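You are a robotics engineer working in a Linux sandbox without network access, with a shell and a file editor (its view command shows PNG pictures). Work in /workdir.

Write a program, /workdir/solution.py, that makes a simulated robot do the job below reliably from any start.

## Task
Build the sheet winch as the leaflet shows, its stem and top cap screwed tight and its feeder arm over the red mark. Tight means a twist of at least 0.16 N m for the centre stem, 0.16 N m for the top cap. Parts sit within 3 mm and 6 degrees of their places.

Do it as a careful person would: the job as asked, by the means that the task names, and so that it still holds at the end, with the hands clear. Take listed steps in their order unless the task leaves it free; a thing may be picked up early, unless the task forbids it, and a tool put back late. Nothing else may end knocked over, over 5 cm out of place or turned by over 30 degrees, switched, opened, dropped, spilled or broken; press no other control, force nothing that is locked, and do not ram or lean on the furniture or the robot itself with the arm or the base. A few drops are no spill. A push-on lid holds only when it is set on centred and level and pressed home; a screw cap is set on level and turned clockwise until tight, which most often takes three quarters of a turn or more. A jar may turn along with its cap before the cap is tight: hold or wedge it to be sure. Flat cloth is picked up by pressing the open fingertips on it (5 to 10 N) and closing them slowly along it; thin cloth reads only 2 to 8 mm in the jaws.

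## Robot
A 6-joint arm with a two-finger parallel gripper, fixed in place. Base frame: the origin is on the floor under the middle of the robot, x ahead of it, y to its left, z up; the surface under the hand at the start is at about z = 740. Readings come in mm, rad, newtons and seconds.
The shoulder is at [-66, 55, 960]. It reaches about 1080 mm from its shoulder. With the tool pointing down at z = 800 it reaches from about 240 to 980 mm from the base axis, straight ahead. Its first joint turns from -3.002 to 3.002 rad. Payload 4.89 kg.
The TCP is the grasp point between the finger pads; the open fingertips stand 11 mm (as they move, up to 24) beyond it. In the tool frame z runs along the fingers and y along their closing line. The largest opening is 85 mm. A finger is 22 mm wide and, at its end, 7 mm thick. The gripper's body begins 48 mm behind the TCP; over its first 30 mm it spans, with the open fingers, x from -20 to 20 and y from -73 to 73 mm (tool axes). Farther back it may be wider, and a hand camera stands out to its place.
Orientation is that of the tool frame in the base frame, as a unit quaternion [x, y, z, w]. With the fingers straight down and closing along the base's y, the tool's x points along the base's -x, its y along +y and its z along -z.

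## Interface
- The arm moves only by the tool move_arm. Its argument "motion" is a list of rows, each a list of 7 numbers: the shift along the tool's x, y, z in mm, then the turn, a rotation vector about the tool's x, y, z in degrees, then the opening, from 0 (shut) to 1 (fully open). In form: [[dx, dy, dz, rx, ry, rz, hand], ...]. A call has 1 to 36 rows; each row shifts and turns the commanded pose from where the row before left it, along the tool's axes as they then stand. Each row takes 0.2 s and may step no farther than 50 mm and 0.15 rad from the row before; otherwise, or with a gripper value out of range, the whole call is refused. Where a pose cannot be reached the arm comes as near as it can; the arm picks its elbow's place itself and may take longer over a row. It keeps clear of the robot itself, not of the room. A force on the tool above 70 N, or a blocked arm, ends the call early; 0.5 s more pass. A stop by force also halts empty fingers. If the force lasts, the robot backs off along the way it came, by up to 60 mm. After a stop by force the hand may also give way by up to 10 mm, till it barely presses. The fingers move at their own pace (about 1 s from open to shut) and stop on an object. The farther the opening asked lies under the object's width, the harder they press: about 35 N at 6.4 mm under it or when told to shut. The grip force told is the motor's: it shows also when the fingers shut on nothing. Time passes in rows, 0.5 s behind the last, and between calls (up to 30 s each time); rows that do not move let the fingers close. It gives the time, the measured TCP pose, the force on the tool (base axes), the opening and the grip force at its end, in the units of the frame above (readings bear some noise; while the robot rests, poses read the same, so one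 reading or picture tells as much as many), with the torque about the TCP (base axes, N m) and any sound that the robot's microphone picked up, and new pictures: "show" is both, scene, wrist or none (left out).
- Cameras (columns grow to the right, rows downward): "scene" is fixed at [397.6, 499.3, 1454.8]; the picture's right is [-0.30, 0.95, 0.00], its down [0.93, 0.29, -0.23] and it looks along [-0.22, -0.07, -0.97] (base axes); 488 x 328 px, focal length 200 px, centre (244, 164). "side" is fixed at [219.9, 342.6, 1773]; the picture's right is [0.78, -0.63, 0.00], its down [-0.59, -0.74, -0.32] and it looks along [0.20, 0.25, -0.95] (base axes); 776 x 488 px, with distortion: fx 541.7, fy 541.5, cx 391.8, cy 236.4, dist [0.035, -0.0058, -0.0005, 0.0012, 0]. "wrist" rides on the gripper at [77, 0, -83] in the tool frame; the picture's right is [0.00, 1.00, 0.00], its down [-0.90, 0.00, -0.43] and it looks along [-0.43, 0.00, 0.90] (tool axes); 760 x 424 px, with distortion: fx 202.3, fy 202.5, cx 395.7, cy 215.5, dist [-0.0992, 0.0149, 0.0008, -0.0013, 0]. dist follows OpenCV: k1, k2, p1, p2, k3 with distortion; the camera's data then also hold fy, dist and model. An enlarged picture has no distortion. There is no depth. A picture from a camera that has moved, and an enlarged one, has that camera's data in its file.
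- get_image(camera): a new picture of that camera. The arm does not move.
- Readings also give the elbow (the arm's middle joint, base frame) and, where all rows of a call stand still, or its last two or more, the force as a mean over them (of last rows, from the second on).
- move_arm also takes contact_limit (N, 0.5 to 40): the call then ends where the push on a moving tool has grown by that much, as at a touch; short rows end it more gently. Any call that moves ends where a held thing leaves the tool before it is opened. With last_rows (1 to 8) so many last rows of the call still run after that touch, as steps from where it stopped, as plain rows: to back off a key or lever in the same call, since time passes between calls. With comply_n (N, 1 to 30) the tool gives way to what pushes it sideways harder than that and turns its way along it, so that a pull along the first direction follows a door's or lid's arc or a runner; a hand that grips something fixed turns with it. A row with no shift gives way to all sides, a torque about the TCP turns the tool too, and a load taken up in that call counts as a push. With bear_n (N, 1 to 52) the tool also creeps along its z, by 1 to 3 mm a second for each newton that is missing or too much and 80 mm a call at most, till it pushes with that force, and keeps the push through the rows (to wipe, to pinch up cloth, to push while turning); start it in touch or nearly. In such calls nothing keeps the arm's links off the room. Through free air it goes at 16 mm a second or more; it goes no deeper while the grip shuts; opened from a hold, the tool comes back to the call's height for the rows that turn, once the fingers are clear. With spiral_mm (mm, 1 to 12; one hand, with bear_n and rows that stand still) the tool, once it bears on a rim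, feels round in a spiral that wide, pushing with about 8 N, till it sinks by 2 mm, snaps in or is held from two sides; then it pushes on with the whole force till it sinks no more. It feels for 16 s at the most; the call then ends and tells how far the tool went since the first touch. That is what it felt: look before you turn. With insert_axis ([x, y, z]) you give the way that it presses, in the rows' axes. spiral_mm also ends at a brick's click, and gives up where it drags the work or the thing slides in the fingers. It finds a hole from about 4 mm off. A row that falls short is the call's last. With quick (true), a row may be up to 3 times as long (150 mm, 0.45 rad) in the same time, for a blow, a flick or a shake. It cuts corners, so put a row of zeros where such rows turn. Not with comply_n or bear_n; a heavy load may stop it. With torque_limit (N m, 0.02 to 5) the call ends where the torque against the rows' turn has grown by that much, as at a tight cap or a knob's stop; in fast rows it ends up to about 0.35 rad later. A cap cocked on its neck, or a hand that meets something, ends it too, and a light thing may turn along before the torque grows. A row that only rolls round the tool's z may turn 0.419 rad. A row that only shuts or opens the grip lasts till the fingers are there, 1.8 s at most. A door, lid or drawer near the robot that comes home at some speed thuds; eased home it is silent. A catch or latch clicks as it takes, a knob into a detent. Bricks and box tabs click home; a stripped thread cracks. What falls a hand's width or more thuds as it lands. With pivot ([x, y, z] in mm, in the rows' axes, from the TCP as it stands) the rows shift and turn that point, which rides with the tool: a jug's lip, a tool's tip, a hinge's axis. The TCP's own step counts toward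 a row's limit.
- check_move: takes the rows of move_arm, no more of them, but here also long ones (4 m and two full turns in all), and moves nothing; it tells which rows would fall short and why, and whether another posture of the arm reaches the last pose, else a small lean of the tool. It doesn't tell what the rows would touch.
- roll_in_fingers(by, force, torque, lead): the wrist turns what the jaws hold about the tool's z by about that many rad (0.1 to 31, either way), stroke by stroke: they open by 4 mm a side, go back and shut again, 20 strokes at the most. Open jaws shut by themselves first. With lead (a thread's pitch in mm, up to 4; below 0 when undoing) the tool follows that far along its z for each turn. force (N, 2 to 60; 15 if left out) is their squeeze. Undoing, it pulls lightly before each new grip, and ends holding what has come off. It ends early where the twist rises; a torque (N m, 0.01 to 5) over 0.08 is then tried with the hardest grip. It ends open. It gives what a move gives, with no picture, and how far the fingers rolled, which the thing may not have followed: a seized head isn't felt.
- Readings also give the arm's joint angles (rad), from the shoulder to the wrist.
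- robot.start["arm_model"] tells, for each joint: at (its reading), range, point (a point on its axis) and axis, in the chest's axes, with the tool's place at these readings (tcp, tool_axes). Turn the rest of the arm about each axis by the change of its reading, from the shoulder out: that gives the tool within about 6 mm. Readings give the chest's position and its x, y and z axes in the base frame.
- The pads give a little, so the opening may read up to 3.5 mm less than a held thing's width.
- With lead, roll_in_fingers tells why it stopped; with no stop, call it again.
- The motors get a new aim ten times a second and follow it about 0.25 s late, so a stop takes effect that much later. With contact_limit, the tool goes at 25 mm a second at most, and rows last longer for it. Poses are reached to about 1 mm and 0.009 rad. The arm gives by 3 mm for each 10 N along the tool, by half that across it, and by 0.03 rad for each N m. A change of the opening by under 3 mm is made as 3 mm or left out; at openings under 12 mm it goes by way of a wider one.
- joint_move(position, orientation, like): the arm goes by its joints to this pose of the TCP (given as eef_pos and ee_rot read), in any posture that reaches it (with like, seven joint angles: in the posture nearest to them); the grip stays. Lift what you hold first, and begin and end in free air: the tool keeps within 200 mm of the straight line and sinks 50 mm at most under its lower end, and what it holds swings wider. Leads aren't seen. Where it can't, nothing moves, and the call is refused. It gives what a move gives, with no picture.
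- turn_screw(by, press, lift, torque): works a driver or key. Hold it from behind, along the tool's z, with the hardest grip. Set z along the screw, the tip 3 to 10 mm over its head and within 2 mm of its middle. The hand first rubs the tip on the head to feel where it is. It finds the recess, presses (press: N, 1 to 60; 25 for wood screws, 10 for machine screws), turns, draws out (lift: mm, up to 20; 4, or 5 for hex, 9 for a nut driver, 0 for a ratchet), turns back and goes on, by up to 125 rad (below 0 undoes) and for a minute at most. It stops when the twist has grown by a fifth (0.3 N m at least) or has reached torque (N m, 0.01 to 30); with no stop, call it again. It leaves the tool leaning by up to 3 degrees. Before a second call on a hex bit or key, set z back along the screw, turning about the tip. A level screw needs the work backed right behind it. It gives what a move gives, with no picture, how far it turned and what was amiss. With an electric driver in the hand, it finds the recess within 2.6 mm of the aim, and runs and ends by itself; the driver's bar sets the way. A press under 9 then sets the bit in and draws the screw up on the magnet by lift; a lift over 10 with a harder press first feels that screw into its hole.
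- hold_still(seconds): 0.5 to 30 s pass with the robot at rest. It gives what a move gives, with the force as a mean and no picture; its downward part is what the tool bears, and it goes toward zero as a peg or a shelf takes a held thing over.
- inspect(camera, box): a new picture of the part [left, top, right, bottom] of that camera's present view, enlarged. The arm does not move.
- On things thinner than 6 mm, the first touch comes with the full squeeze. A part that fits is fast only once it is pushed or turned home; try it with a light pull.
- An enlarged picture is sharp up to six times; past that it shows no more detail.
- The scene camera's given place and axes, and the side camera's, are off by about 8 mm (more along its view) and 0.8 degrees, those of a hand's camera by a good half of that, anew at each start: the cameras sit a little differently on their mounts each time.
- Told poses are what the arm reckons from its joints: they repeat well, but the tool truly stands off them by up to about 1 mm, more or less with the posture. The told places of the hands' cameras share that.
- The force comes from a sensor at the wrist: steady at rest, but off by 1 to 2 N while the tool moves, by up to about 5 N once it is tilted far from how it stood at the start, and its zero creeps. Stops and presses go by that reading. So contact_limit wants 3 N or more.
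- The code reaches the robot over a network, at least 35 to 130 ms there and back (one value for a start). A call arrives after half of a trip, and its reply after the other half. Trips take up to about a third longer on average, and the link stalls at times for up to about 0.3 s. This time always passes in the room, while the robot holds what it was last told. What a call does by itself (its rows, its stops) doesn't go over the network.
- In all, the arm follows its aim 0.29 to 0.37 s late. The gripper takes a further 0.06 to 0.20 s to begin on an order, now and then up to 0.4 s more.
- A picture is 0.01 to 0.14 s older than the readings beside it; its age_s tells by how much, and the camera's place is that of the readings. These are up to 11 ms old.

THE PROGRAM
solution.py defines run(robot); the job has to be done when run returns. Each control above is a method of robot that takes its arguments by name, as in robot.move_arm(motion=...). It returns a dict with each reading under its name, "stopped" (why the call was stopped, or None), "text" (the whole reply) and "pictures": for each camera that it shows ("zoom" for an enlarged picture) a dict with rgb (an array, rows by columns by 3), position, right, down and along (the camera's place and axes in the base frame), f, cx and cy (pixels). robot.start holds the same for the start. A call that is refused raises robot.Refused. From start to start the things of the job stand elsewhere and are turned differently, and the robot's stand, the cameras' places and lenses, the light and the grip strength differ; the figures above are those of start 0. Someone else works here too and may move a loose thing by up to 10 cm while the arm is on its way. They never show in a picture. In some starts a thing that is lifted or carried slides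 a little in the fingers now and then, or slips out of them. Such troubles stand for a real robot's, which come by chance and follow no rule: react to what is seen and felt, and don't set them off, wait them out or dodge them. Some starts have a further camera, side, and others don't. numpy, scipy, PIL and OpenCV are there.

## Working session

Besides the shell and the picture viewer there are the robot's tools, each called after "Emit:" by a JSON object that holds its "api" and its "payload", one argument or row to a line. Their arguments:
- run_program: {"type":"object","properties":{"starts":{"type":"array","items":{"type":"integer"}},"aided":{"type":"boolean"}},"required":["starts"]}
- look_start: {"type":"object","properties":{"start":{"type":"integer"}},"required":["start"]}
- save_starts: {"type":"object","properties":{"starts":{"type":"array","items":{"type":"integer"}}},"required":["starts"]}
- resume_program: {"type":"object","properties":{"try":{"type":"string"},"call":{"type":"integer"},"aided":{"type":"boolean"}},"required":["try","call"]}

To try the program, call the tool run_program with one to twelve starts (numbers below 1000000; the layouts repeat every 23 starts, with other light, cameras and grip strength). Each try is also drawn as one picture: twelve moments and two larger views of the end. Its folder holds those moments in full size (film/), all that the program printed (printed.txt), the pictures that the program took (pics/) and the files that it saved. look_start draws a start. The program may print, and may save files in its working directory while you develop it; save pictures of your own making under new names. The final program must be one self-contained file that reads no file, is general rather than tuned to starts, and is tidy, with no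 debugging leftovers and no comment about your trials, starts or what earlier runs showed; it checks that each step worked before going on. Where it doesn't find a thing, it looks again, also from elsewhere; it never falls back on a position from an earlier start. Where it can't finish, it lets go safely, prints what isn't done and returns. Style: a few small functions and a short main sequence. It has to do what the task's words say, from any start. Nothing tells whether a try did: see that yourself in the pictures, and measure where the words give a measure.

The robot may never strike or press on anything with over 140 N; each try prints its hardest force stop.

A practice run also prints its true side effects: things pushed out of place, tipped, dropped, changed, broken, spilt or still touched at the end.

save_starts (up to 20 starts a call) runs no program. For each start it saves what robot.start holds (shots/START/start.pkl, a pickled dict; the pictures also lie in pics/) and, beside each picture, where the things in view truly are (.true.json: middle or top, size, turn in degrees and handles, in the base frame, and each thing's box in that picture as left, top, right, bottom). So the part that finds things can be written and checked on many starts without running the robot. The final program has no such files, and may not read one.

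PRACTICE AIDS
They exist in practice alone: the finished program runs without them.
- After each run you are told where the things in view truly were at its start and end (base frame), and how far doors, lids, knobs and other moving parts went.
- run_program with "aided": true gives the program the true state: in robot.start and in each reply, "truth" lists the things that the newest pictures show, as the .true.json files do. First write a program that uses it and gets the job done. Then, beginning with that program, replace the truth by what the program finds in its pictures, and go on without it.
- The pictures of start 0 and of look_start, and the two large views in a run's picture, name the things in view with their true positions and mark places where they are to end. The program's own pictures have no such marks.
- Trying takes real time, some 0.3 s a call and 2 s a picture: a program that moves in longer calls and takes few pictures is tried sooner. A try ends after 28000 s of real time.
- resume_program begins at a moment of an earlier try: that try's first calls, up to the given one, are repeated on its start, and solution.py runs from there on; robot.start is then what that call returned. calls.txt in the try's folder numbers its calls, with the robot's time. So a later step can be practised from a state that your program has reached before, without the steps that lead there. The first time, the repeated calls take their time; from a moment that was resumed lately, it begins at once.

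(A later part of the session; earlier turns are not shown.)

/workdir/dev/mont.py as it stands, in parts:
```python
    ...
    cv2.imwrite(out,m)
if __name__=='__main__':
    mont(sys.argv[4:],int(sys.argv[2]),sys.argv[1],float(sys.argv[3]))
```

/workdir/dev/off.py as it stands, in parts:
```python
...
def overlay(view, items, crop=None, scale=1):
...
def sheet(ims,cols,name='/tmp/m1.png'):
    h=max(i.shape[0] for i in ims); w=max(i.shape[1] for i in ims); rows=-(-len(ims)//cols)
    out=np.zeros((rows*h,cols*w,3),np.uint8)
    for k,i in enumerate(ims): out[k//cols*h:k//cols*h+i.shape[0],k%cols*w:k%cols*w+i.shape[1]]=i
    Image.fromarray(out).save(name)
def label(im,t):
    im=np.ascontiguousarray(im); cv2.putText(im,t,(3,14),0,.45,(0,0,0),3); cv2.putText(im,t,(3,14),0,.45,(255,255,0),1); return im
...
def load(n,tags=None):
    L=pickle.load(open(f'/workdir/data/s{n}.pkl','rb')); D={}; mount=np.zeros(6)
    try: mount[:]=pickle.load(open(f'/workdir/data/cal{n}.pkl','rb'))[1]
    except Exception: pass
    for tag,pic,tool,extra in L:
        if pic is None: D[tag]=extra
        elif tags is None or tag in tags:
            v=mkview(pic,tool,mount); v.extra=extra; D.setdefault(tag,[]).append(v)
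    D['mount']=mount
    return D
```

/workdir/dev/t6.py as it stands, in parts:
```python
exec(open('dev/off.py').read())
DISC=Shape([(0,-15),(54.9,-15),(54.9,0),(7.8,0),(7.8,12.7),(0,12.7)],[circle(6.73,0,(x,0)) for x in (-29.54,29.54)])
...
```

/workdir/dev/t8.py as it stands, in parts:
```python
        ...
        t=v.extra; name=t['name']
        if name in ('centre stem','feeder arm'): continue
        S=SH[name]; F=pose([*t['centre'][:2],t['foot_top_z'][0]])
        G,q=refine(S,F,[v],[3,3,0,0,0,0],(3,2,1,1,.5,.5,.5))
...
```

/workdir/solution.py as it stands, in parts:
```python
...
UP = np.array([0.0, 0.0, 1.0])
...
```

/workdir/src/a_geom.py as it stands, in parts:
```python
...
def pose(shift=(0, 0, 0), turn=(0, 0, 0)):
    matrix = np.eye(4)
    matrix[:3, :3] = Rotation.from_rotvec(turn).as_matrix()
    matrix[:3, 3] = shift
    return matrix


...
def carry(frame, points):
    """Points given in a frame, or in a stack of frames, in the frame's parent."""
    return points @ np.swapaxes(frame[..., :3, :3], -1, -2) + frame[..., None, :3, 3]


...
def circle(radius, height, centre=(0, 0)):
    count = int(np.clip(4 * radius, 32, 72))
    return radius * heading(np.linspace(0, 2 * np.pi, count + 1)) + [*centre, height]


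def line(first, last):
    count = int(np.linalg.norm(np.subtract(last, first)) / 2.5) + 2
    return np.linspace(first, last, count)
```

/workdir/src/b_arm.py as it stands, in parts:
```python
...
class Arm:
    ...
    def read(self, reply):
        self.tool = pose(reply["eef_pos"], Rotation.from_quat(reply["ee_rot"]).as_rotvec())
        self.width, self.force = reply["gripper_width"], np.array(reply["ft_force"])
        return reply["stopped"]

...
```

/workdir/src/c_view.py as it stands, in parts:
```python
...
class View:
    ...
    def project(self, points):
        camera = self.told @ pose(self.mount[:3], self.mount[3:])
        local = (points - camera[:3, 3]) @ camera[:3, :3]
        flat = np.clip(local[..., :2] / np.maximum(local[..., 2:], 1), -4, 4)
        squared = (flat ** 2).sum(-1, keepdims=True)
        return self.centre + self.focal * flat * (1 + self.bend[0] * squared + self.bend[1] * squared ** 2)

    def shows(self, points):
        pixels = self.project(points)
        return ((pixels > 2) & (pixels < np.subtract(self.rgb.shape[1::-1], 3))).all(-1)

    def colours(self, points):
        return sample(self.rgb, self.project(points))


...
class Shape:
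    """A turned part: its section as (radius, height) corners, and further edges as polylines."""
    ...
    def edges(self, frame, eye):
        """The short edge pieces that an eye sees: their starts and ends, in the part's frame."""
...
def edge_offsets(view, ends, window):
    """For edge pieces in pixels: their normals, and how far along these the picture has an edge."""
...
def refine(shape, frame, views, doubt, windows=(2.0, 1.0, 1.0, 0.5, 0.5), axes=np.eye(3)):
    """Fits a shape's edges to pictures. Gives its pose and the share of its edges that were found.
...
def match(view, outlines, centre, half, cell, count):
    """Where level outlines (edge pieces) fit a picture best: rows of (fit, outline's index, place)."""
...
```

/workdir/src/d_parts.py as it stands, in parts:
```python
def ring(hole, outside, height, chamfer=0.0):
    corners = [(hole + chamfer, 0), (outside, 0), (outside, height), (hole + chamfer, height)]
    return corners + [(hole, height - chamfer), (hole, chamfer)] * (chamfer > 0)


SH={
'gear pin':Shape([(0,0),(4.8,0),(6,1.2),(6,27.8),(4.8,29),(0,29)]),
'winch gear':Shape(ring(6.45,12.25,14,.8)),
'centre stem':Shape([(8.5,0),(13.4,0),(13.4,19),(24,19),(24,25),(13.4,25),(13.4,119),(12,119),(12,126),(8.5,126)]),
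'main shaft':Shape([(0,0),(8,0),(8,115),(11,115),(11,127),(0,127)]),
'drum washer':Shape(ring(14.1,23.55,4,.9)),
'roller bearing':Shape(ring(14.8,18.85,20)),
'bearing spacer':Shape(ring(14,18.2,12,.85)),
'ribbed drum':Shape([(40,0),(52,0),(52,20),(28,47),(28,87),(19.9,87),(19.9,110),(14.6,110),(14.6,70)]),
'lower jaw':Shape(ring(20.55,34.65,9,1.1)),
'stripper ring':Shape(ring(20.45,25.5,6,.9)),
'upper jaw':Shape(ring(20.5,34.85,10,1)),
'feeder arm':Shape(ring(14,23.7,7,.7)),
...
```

```bash
cd /workdir && cat > dev/t9.py <<'E'
exec(open('dev/off.py').read())
arm=[line((23,s*6.75,7),(39,s*6.75,7)) for s in (1,-1)]
FE=Shape(ring(14,23.7,7,.7),arm+[line((39,-6.75,7),(39,6.75,7))])
ST=SH['centre stem']
def outline(shape,turn,z):
    p=carry(turn,shape.edges(turn,turn[:3,3]+3000*UP)); return p[abs(p[:,0,2]-z)<12]
ims=[]
for n in range(12):
    D=load(n,['part'])
    for v in D['part']:
        t=v.extra; name=t['name']; C=np.array(t['centre'],float)
        if name=='feeder arm':
            best=[]
            for a in np.arange(24)*np.pi/12:
                F=pose(C,a*UP)@pose(turn=[0,-np.radians(t['tilt']),0])@pose([-10.3,0,7])
                best.append(refine(FE,F,[v],[3,3,2,.05,.05,.2],(3,2,1,1,.5,.5))[::-1])
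            q,G=max(best,key=lambda b:b[0]); print(n,'feeder',round(q,2),carry(np.linalg.inv(G),C[None])[0],round(np.degrees(np.arccos(G[2,2])),1),t['tilt'],G[2,3].round(1))
            if n<6: ims.append(label(overlay(v,[(FE,G)],(C,45,450),3),f'{q:.2f}'))
        if name=='centre stem':
            best=[]
            for a in np.arange(36)*np.pi/18:
                F=pose(C,a*UP)@pose(turn=[0,np.radians(t['tilt']),0])@pose([0,0,-63])
                best.append(refine(ST,F,[v],[3,3,1,.05,.05,.2],(4,3,2,1,1,.5,.5))[::-1])
            q,G=max(best,key=lambda b:b[0]); print(n,'stem',round(q,2),carry(np.linalg.inv(G),C[None])[0],round(np.degrees(np.arccos(G[2,2])),1),t['tilt'])
            if n<3: ims.append(label(overlay(v,[(ST,G)],(C,75,450),3),f'{q:.2f}'))
        if name=='main shaft' and n in (3,4,8):
            S=SH[name]; G,q=refine(S,pose([*C[:2],744]),[v],[3,3,0,.02,.02,0],(3,2,1,1,.5,.5)); print(n,'shaft',q,G[:3,2],G[:3,3]-C)
            ims.append(label(overlay(v,[(S,G)],(C+55*UP,30,450),3),f'{q:.2f}'))
sheet(ims,4)
E
python3 dev/t9.py
```

```text
0 feeder 0.68 [ 9.81  0.19 -6.16] 17.3 19 747.0
0 stem 0.76 [-2.21  0.09 64.26] 96.3 96
1 feeder 0.64 [10.74 -1.08 -8.25] 17.5 19 748.7
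1 stem 0.75 [-1.45 -0.73 64.03] 98.4 96
2 feeder 0.76 [10.34  1.1  -7.16] 17.9 19 747.6
2 stem 0.65 [-0.67  1.02 62.2 ] 97.4 96
3 feeder 0.73 [ 8.8  -0.55 -8.72] 11.1 12 754.9
3 shaft 0.3372093023255814 [-0.01 -0.    1.  ] [  0.58  -0.82 -63.  ]
3 stem 0.71 [ 0.08  0.21 62.91] 97.5 96
4 feeder 0.76 [11.28  0.56 -7.07] 17.8 19 747.3
4 shaft 0.49693251533742333 [ 0.03 -0.01  1.  ] [ -3.18   0.31 -62.98]
4 stem 0.69 [-2.01 -1.27 64.13] 96.6 96
5 feeder 0.65 [ 9.34  0.02 -8.07] 17.5 19 748.9
5 stem 0.63 [-2.04 -1.9  62.22] 97.5 96
6 feeder 0.69 [11.07  0.56 -7.21] 17.2 19 747.6
6 stem 0.65 [-0.39 -1.1  61.09] 97.6 96
7 feeder 0.62 [11.98  0.07 -7.55] 16.9 19 747.7
7 stem 0.6 [-1.94  1.16 63.49] 96.6 96
8 feeder 0.74 [ 9.93 -1.38 -6.54] 17.7 19 747.2
8 stem 0.61 [-0.69  0.   61.58] 91.7 92
8 shaft 0.5859872611464968 [ 0.03 -0.01  1.  ] [ -5.58   1.36 -62.96]
9 feeder 0.72 [11.07  0.74 -6.89] 11.0 12 752.7
9 stem 0.68 [-0.8   0.36 63.96] 97.3 96
10 feeder 0.77 [10.58  0.25 -7.29] 18.0 19 747.7
10 stem 0.69 [-0.27 -0.13 62.39] 97.4 96
11 feeder 0.78 [10.   -0.74 -6.85] 17.8 19 747.5
11 stem 0.7 [-0.49  0.37 63.15] 97.2 96
```

View /tmp/m1.png

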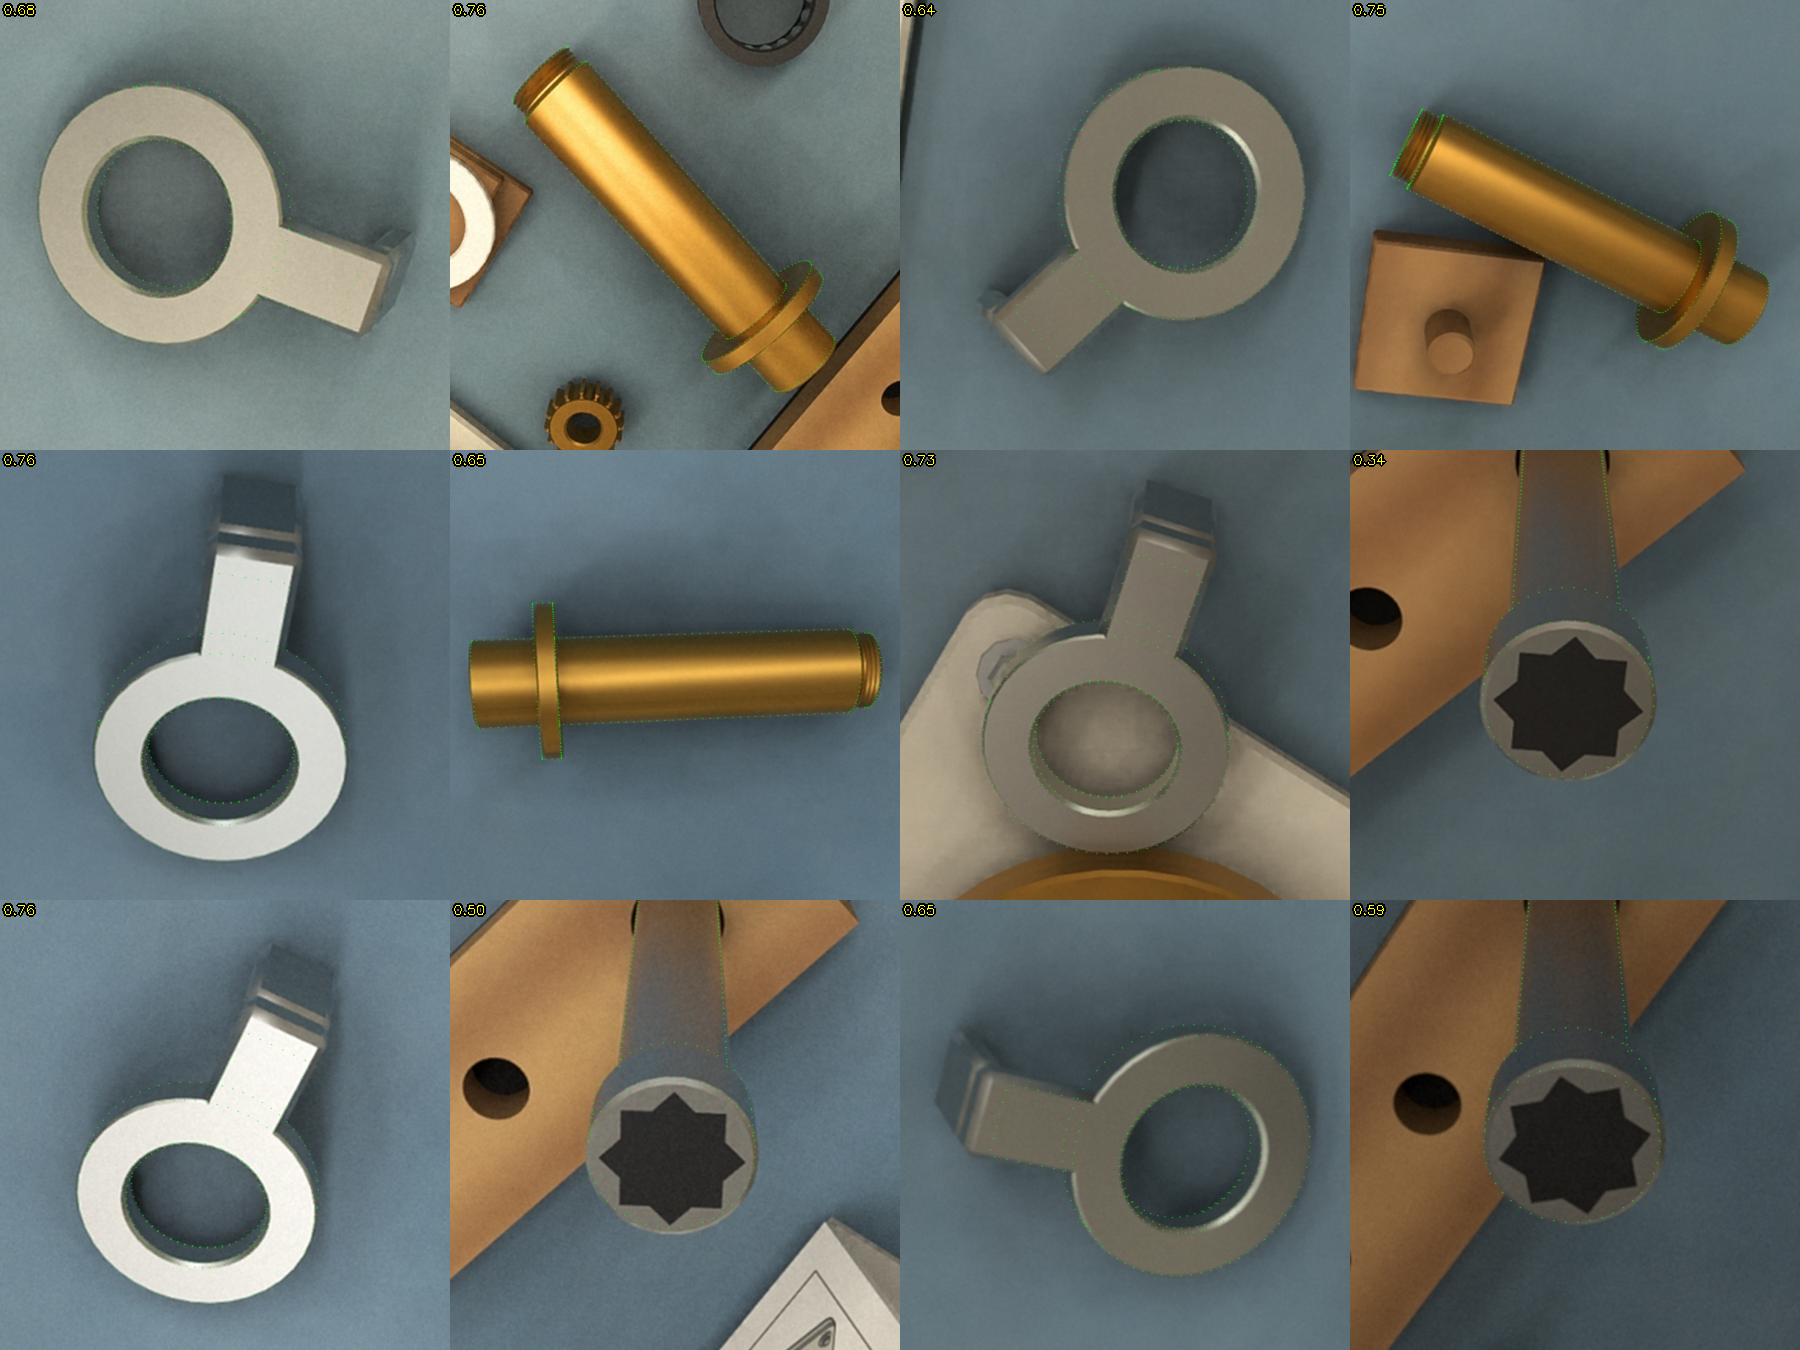

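```bash
cd /workdir && cat > dev/tune.py <<'E'
exec(open('dev/off.py').read())
def score(S,G,v):
    p=S.edges(G,v.eye); p=p[v.shows(carry(G,p[:,0]))]; sc=v.focal/np.linalg.norm(v.eye-G[:3,3]-G[:3,2]*S.height/2)
    n,o=edge_offsets(v,v.project(carry(G,p)),max(.4*sc,1.2)); return np.exp(-.5*(o/sc/.15)**2).mean()
def tune(build,x,items,doubt,rounds=(.4,.2,.2,.1,.05)):
    x=dict(x); poses=[F for v,F in items]
    def ev(x,keep=False):
        S=build(**x); tot=[]
        for i,(v,F) in enumerate(items):
            G,q=refine(S,poses[i],[v],doubt,(2,1,.5,.5) if keep else (.5,),axes=F[:3,:3] if doubt[5] else np.eye(3)); tot.append(score(S,G,v))
            if keep: poses[i]=G
        return np.mean(tot)
    for d in rounds:
        best=ev(x,True); best=ev(x)
        for k in x:
            for sg in (1,-1):
                while True:
                    y=dict(x); y[k]=round(y[k]+sg*d*(3 if k[0]=='z' else 1),3); s=ev(y)
                    if s>best+1e-4: best,x=s,y
                    else: break
    print(round(best,3),x,flush=True); return build(**x),poses
B={
'gear pin':(lambda a,b,z:Shape([(0,0),(a,0),(b,z),(b,29-z),(a,29),(0,29)]),dict(a=4.8,b=6,z=1.2)),
'winch gear':(lambda a,b,c,z:Shape([(a,0),(c,0),(c,14),(b,14),(a,14-z)]),dict(a=6.5,b=7.25,c=12.25,z=.8)),
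'main shaft':(lambda a,b,c,z,z2:Shape([(0,0),(a,0),(a,z2),(b,z2),(b,127-z),(c,127),(0,127)]),dict(a=8,b=11.4,c=10.5,z=1,z2=115)),
'drum washer':(lambda a,b,c,z:Shape([(a,0),(c,0),(c,4),(b,4),(a,4-z)]),dict(a=14.1,b=15,c=23.55,z=.9)),
'roller bearing':(lambda a,c:Shape(ring(a,c,20)),dict(a=14.8,c=18.9)),
'bearing spacer':(lambda a,b,c,z:Shape([(a,0),(c,0),(c,12),(b,12),(a,12-z)]),dict(a=14.05,b=14.85,c=18.2,z=.9)),
'ribbed drum':(lambda a,b,c,d,e,z,z1,z2:Shape([(40,0),(e,0),(e,z1),(d,47),(d,z2),(c,z2),(c,110-z),(b,110),(a,110),(a,70)]),dict(a=14.5,b=19.05,c=19.9,d=28,e=52,z=.9,z1=20,z2=87)),
'lower jaw':(lambda a,b,c,z,z1:Shape([(a,0),(c,0),(c,z1),(b,9),(a,9-z)]),dict(a=20.6,b=21.65,c=35,z=1,z1=6)),
'stripper ring':(lambda a,b,c,d,z,z1:Shape([(a,0),(d,0),(d,6-z1),(c,6),(b,6),(a,6-z)]),dict(a=20.5,b=21.4,c=25.6,d=26.2,z=.9,z1=.8)),
'upper jaw':(lambda a,b,c,d,z,z1,z2:Shape([(a,0),(d,z2),(d,10-z1),(c,10),(b,10),(a,10-z)]),dict(a=20.55,b=21.55,c=34.2,d=35,z=.9,z1=.8,z2=3)),
'top cap':(lambda a,b,c,d,e,z:Shape([(a,0),(c,0),(c,19),(e,19),(d,19),(b,19),(a,19-z)]),dict(a=12.7,b=13.4,c=22.05,d=15,e=20.15,z=.8)),
}
if __name__=='__main__':
  DS=[load(n,['part']) for n in range(12)]
  for name,(b,x) in B.items():
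    if name not in sys.argv[1:] and len(sys.argv)>1: continue
    items=[(v,pose([*v.extra['centre'][:2],v.extra['foot_top_z'][0]+.2])) for D in DS for v in D['part'] if v.extra['name']==name][:12]
    print(name,end=' '); tune(b,x,items,[3,3,0,0,0,0])
E
cat > dev/tune2.py <<'E'
__name__='x'; exec(open('dev/tune.py').read())
DS=[load(n,['part']) for n in range(12)]
def feeder(a,b,c,d,w,e,z,z0):
    return Shape([(a,z0),(d,z0),(d,7-z),(c,7),(b,7),(a,7-z)],[line((23,s*w,7),(e,s*w,7)) for s in (1,-1)]+[line((e,-w,7),(e,w,7))])
def stem(a,b,c,d,f,z1,z2,z3,z4): return Shape([(a,0),(f,0),(f,z1),(c,z1),(c,z2),(b,z2),(b,z3),(d,z3),(d,z4),(a,z4)])
for name,b,x in (('feeder arm',feeder,dict(a=14,b=14.7,c=23.5,d=24.1,w=6.75,e=42,z=.7,z0=0)),('centre stem',stem,dict(a=8.5,b=13.4,c=24,d=12,f=13.4,z1=19,z2=25,z3=119,z4=126))):
    items=[]; S=b(**x)
    for D in DS:
        for v in D['part']:
            t=v.extra; C=np.array(t['centre'],float)
            if t['name']!=name: continue
            T=pose(turn=[0,-np.radians(t['tilt']),0])@pose([-10.3,0,7]) if name[0]=='f' else pose(turn=[0,np.radians(t['tilt']+.2),0])@pose([0,0,-63])
            G,q=max((refine(S,pose(C,a*UP)@T,[v],[3,3,0,0,0,.2],(4,3,2,1,1,.5,.5)) for a in np.arange(36)*np.pi/18),key=lambda r:r[1]); items.append((v,G))
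    def r2(shape,frame,views,doubt,windows,axes=None,_r=refine): return _r(shape,frame,views,doubt,windows)
    refine,old=r2,refine
    S,P=tune(b,x,items,[3,3,0,0,0,.1]); refine=old
    print(np.array([np.r_[(lambda G,q:np.r_[G[2,3]-F[2,3],np.degrees(np.arccos(G[2,2])-np.arccos(F[2,2])),q])(*refine(S,F,[v],[2,2,3,.1,.1,.1]))] for (v,_),F in zip(items,P)]).T)
E
(timeout 550 python3 dev/tune2.py > /tmp/t2.txt 2>&1 &) ; timeout 550 python3 dev/tune.py; cat /tmp/t2.txt
```

```text
gear pin 0.677 {'a': 4.85, 'b': 6.05, 'z': 1.05}
winch gear 0.649 {'a': 6.7, 'b': 7.3, 'c': 12.25, 'z': 1.85}
main shaft 0.662 {'a': 8.5, 'b': 11.4, 'c': 10.65, 'z': 0.7, 'z2': 115.3}
drum washer 0.576 {'a': 14.2, 'b': 15, 'c': 23.45, 'z': 1.2}
roller bearing 0.66 {'a': 14.85, 'c': 18.85}
bearing spacer 0.673 {'a': 14.15, 'b': 14.9, 'c': 18.2, 'z': 0.9}
ribbed drum 0.424 {'a': 14.5, 'b': 19.05, 'c': 20.15, 'd': 28.15, 'e': 52.15, 'z': 0.6, 'z1': 18.8, 'z2': 87}
lower jaw 0.7 {'a': 20.7, 'b': 21.7, 'c': 35.05, 'z': 1.15, 'z1': 6.15}
stripper ring 0.679 {'a': 21.4, 'b': 21.4, 'c': 25.6, 'd': 25.4, 'z': 0.0, 'z1': 2.15}
upper jaw 0.656 {'a': 20.75, 'b': 21.6, 'c': 34.15, 'd': 35.2, 'z': 1.5, 'z1': 2.6, 'z2': 6.6}
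top cap 0.726 {'a': 12.65, 'b': 13.45, 'c': 22.1, 'd': 14.95, 'e': 20.15, 'z': 0.8}
0.68 {'a': 14.95, 'b': 14.95, 'c': 23.65, 'd': 23.65, 'w': 6.65, 'e': 43.0, 'z': -0.05, 'z0': -0.75}
[[-0.48 -0.05 -0.28 -0.09 -0.68  0.3  -0.29 -1.26 -0.63 -0.14 -0.45 -0.53]
 [ 0.05 -0.48 -0.62 -0.28 -0.64  0.47  0.47 -1.96 -0.64  0.27 -0.31 -0.55]
 [ 0.81  0.64  0.85  0.76  0.84  0.75  0.77  0.86  0.83  0.88  0.82  0.86]]
0.497 {'a': 9.45, 'b': 13.15, 'c': 23.85, 'd': 11.4, 'f': 13.25, 'z1': 20.05, 'z2': 25.6, 'z3': 118.7, 'z4': 126.15}
[[ 0.1   0.42  0.37  1.32  0.62 -0.19 -0.34  0.51  0.59  0.48  0.51  0.08]
 [ 0.13  0.47  0.17  0.44  0.32  0.24  0.25  0.39 -0.17  0.39  0.33  0.09]
 [ 0.88  0.79  0.79  0.82  0.84  0.87  0.81  0.77  0.79  0.76  0.82  0.72]]
```

```bash
cd /workdir && cat > src/d_parts.py <<'E'
def ring(hole, mouth, outside, height):
    return [(hole, 0), (outside, 0), (outside, height), (mouth, height), (hole, height - mouth + hole)][:4 + (mouth > hole)]

def feeder_arm():
    return [line((23, side, 7.5), (43, side, 7.5)) for side in (6.65, -6.65)] + [line((43, -6.65, 7.5), (43, 6.65, 7.5))]

SH={
'gear pin':Shape([(0,0),(4.85,0),(6.05,1.1),(6.05,27.9),(4.85,29),(0,29)]),
'winch gear':Shape(ring(6.55,7.3,12.25,14)),
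'centre stem':Shape([(9.2,0),(13.2,0),(13.2,20),(23.9,20),(23.9,25.8),(13.2,25.8),(13.2,118.8),(11.5,118.8),(11.5,126),(9.2,126)]),
'main shaft':Shape([(0,0),(8.5,0),(8.5,115.3),(11.4,115.3),(11.4,126.3),(10.65,127),(0,127)]),
'drum washer':Shape(ring(14.15,15,23.5,4)),
'roller bearing':Shape(ring(14.85,14.85,18.85,20)),
'bearing spacer':Shape(ring(14.1,14.9,18.2,12)),
'ribbed drum':Shape([(40,0),(52.1,0),(52.1,19),(28.1,47),(28.1,87),(20.1,87),(20.1,109.2),(19.05,110),(14.5,110),(14.5,70)]),
'lower jaw':Shape([(20.65,0),(35.05,0),(35.05,6.1),(21.7,9),(20.65,8)]),
'stripper ring':Shape(ring(20.6,21.4,25.6,6)),
'upper jaw':Shape([(20.7,0),(35.1,3),(35.1,9),(34.15,10),(21.6,10),(20.7,9)]),
'feeder arm':Shape(ring(14.1,14.95,23.65,7.5),feeder_arm()),
'top cap':Shape(ring(12.65,13.45,22.1,19),[circle(14.95,19),circle(20.15,19)]),
}
E
cat > dev/t10.py <<'E'
exec(open('dev/off.py').read())
import collections
REST={k:pose(UP*740) for k in SH}
REST['drum washer']=pose(UP*754); REST['main shaft']=pose(UP*744)
REST['feeder arm']=pose(UP*747.7,[0,-np.radians(19),0]); REST['centre stem']=pose(UP*759.6,[0,np.radians(96.2),0])@pose(-63*UP)
def core(S):
    top=S.section[S.section[:,1]>S.height-3.5][:,0]
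    c=circle((top.min()+top.max())/2,S.height-1)
    return c
R=collections.defaultdict(list); C=collections.defaultdict(list)
for n in range(12):
    D=load(n,['survey']); V=D['survey']; B=pickle.load(open(f'data/cal{n}.pkl','rb'))[0]
    white=np.median(np.concatenate([v.colours(carry(B,circle(70,-15))[None])[0] for v in V[4:6]]),0)
    tab=np.median(np.concatenate([v.rgb[::8,::8].reshape(-1,3) for v in V]),0)
    print(n,white,tab,np.log(tab/white)); t0=time.time()
    for name,S in SH.items():
        rest=REST[name]; yaws=np.arange(36)*np.pi/18 if name in('feeder arm','centre stem') else [0]
        rests=[pose(turn=a*UP)@rest for a in yaws]
        outs=[carry(r,S.edges(r,r[:3,3]+3000*UP)) for r in rests]
        if name!='centre stem': outs=[o[o[:,0,2]>o[:,0,2].max()-(3.5 if name!='feeder arm' else 30)] for o in outs]
        z=outs[0][...,2].mean(); cell=1.5 if name=='centre stem' else 1
        cands=[]
        for v in V:
            mid=carry(B,np.array([[*v.extra,0.]]))[0]; mid[2]=z
            for fit,k,p in match(v,outs,mid,300,cell,4):
                F=pose([*p[:2],0])@rests[k]
                G,q=refine(S,F,[v],[2,2,3,.05*(len(yaws)>1),.05*(len(yaws)>1),.1*(len(yaws)>1)],(2,1,1,.5))
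                pts=carry(G,core(S) if name!='centre stem' else line((0,0,5),(0,0,115)))
                col=np.median(v.colours(pts[None])[0],0)/white
                mid_=carry(G,np.array([[0,0,S.height/2]]))[0]
                d=min(np.hypot(*(mid_[:2]-t['centre'][:2])) for t in D['truth'] if t['name']==name)
                ok=d<(4 if name!='feeder arm' else 16)
                cands.append((ok,fit,q,*np.log([col[0]/col[1],col[2]/col[1],col[1]]),n,*carry(np.linalg.inv(B),mid_[None])[0]))
        R[name]+=cands
    print(time.time()-t0)
pickle.dump(R,open('/tmp/R.pkl','wb'))
for k,v in R.items():
    v=np.array(v); g=v[v[:,0]>0]; b=v[v[:,0]==0]
    print(k,len(g),len(b),'\n  good min',g[:,1:6].min(0),'p10',np.percentile(g[:,1:6],10,0),'p90',np.percentile(g[:,1:6],90,0),'max',g[:,1:6].max(0))
    for r in b[np.argsort(-b[:,1]*b[:,2])][:3]: print('    bad',r[1:])
E
timeout 580 python3 dev/t10.py
```

```text
0 [237.11 220.58 181.85] [134. 150. 147.] [-0.57 -0.39 -0.21]
47.56792974472046
1 [211.04 197.08 169.59] [113. 130. 133.] [-0.62 -0.42 -0.24]
43.895705699920654
2 [183.19 177.88 161.46] [ 98. 118. 129.] [-0.63 -0.41 -0.22]
37.9067862033844
3 [171.7  159.19 136.5 ] [ 97. 111. 114.] [-0.57 -0.36 -0.18]
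38.87498235702515
4 [211.79 203.68 183.74] [121. 141. 151.] [-0.56 -0.37 -0.2 ]
40.17245149612427
5 [186.17 176.15 154.79] [101. 118. 124.] [-0.61 -0.4  -0.22]
42.922107458114624
6 [216.56 207.34 190.01] [111. 130. 141.] [-0.67 -0.47 -0.3 ]
44.46677565574646
7 [180.61 169.63 145.06] [ 97. 110. 112.] [-0.62 -0.43 -0.26]
44.62984323501587
8 [153.97 145.24 128.5 ] [ 86.  99. 105.] [-0.58 -0.38 -0.2 ]
45.5837345123291
9 [193.03 180.43 155.74] [105. 119. 121.] [-0.61 -0.42 -0.25]
44.24176049232483
10 [211.03 198.26 173.75] [122. 140. 145.] [-0.55 -0.35 -0.18]
38.037272930145264
11 [198.6  194.27 182.11] [110. 133. 149.] [-0.59 -0.38 -0.2 ]
38.67782187461853
gear pin 41 431 
  good min [ 0.53  0.36 -0.07 -0.03 -0.6 ] p10 [ 0.77  0.5  -0.04 -0.01 -0.55] p90 [ 0.97  0.75 -0.    0.07  0.18] max [0.98 0.88 0.   0.13 0.26]
    bad [   0.97    0.56   -0.18    0.14   -1.53    8.   -323.03  -55.06   -5.83]
    bad [   0.93    0.59    0.1    -0.6    -1.8     5.   -332.99  190.69   -6.85]
    bad [   0.96    0.56   -0.11    0.11   -1.53    9.   -287.86   41.01   -5.81]
winch gear 41 425 
  good min [ 0.53  0.57  0.21 -0.98 -0.86] p10 [ 0.91  0.7   0.25 -0.86 -0.78] p90 [ 0.98  0.86  0.31 -0.72 -0.02] max [ 0.98  0.95  0.33 -0.66  0.1 ]
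    bad [  0.86   0.59   0.     0.    -0.6    3.   169.48 316.56 -15.44]
    bad [  0.83   0.55  -0.02   0.01  -0.43   6.   201.6  284.25 -14.94]
    bad [  0.83   0.5    0.     0.    -0.32   3.   -65.1  -42.18 -14.16]
centre stem 9 450 
  good min [ 0.3   0.27  0.05 -0.94 -0.8 ] p10 [ 0.34  0.27  0.21 -0.87 -0.78] p90 [ 0.52  0.78  0.31 -0.72 -0.22] max [ 0.55  0.83  0.32 -0.71 -0.2 ]
    bad [   0.4     0.46   -0.16    0.12   -0.51    1.   -289.9    25.04   -4.65]
    bad [   0.38    0.48   -0.18    0.11   -0.48    0.   -240.48    8.02   -6.61]
    bad [   0.44    0.41    0.3    -0.83   -0.69    6.   -463.23  -28.65   -5.27]
main shaft 15 456 
  good min [ 0.72  0.52 -0.02  0.03 -1.74] p10 [ 0.73  0.6  -0.02  0.04 -1.71] p90 [ 0.85  0.74  0.    0.08 -1.49] max [ 0.9   0.75  0.01  0.09 -1.42]
    bad [   0.94    0.68   -0.18    0.16   -1.19   11.   -427.07    0.17   41.31]
    bad [   0.92    0.59   -0.18    0.17   -1.3    11.   -427.16    0.32   42.13]
    bad [   0.97    0.52   -0.17    0.17   -0.91   11.   -233.27  -17.72   46.71]
drum washer 27 430 
  good min [ 0.57  0.72 -0.07  0.02  0.07] p10 [ 0.78  0.75 -0.06  0.02  0.12] p90 [ 0.99  0.89 -0.01  0.08  0.26] max [ 1.    0.94 -0.01  0.11  0.31]
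    bad [  0.95   0.76  -0.03   0.07   0.06   3.   -65.85 -44.74  -2.91]
    bad [ 0.96  0.74 -0.04  0.07  0.19  9.   64.68 45.97 -3.19]
    bad [  0.95   0.75  -0.03   0.06   0.14   3.   -65.59 -44.05  -2.33]
roller bearing 37 418 
  good min [ 0.52  0.38 -0.11  0.04 -1.7 ] p10 [ 0.6   0.71 -0.03  0.06 -1.49] p90 [ 0.85  0.89 -0.01  0.09 -1.03] max [ 0.92  0.91  0.    0.12 -0.95]
    bad [  0.95   0.71  -0.21   0.18  -0.82  10.   401.91  28.79  -4.23]
    bad [  0.95   0.71  -0.22   0.19  -0.94  10.   401.69  28.84  -4.63]
    bad [  0.94   0.7   -0.2    0.18  -0.86   3.   379.35 -29.31  -7.57]
bearing spacer 21 441 
  good min [ 0.48  0.4   0.13 -0.32 -1.52] p10 [ 0.6   0.45  0.26 -0.26 -1.  ] p90 [ 0.99  0.87  0.89  0.07 -0.55] max [ 0.99  0.88  0.98  0.15 -0.52]
    bad [  0.92   0.56  -0.2    0.19  -0.69  10.   401.54  31.47 -12.78]
    bad [   0.85    0.58   -0.03    0.07   -1.2    11.   -428.07    4.81  -16.54]
    bad [   0.73    0.66   -0.01    0.08   -0.98    3.   -328.07 -145.08   -9.35]
ribbed drum 12 435 
  good min [ 0.35  0.5  -0.04  0.   -0.75] p10 [ 0.41  0.53 -0.03  0.01 -0.74] p90 [ 0.88  0.69 -0.02  0.06 -0.62] max [ 0.89  0.7  -0.02  0.1  -0.05]
    bad [  0.98   0.34   0.23  -0.78  -0.64  11.   369.36 179.06  34.38]
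    bad [   0.89    0.34   -0.22    0.17   -0.64   11.   -427.13    0.9    31.84]
    bad [  0.98   0.27   0.16  -0.64   0.06   7.   194.16 -32.69  29.01]
lower jaw 24 419 
  good min [ 0.3   0.56 -0.04  0.05 -1.37] p10 [ 0.51  0.68 -0.03  0.06 -1.36] p90 [ 0.93  0.83  0.    0.08 -1.15] max [ 0.93  0.84  0.02  0.09 -1.12]
    bad [  0.94   0.71  -0.52   0.6   -0.66   8.   136.95 154.97 -19.01]
    bad [  0.93   0.69  -0.47   0.55  -0.61   0.   -28.99 180.54 -18.77]
    bad [   0.97    0.65   -0.39    0.52   -0.48    1.    145.16 -155.37  -18.84]
stripper ring 21 429 
  good min [ 0.86  0.38 -0.14 -0.83 -0.83] p10 [ 0.97  0.8   0.16 -0.82 -0.66] p90 [ 1.    0.86  0.24 -0.65  0.06] max [1.   0.87 0.24 0.08 0.15]
    bad [  0.95   0.63  -0.18   0.18  -0.94   2.   406.53  16.27 -14.95]
    bad [  0.95   0.6   -0.18   0.18  -0.93   2.   406.51  16.24 -15.48]
    bad [  0.96   0.56  -0.14   0.15  -0.85  10.   233.45 -87.68 -17.89]
upper jaw 21 411 
  good min [ 0.32  0.59 -0.52  0.48 -0.76] p10 [ 0.46  0.63 -0.5   0.49 -0.73] p90 [ 0.98  0.76 -0.37  0.59 -0.43] max [ 0.98  0.81 -0.35  0.6  -0.4 ]
    bad [  0.93   0.73  -0.01   0.07  -1.28   1.   261.86 -10.33 -16.15]
    bad [  0.92   0.74  -0.01   0.05  -1.22  10.   399.82  30.42 -17.21]
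    bad [  0.93   0.72  -0.     0.07  -1.26   3.   376.65 -30.95 -16.08]
feeder arm 24 427 
  good min [ 0.48  0.28 -0.22 -0.03 -0.92] p10 [ 0.51  0.43 -0.04 -0.02 -0.64] p90 [ 0.85  0.75 -0.    0.07  0.19] max [ 0.87  0.77 -0.    0.18  0.24]
    bad [   0.88    0.69   -0.02    0.04    0.17    4.   -207.43  -36.17   -8.99]
    bad [   0.88    0.68   -0.03    0.04    0.21    4.   -207.4   -36.26   -9.21]
    bad [   0.88    0.64   -0.04    0.06    0.22   10.   -182.    -30.55   -9.57]
top cap 22 432 
  good min [ 0.34  0.39 -0.04 -0.01 -0.59] p10 [ 0.66  0.61 -0.04 -0.01 -0.52] p90 [ 0.96  0.71 -0.01  0.07  0.22] max [0.97 0.75 0.   0.08 0.24]
    bad [  0.84   0.51  -0.22   0.19  -0.8   10.   400.22  30.31 -18.88]
    bad [  0.83   0.5   -0.23   0.19  -0.93   1.   261.45 -10.12 -20.29]
    bad [   0.84    0.45   -0.04    0.09   -1.19   11.   -427.67    3.87  -11.35]
```

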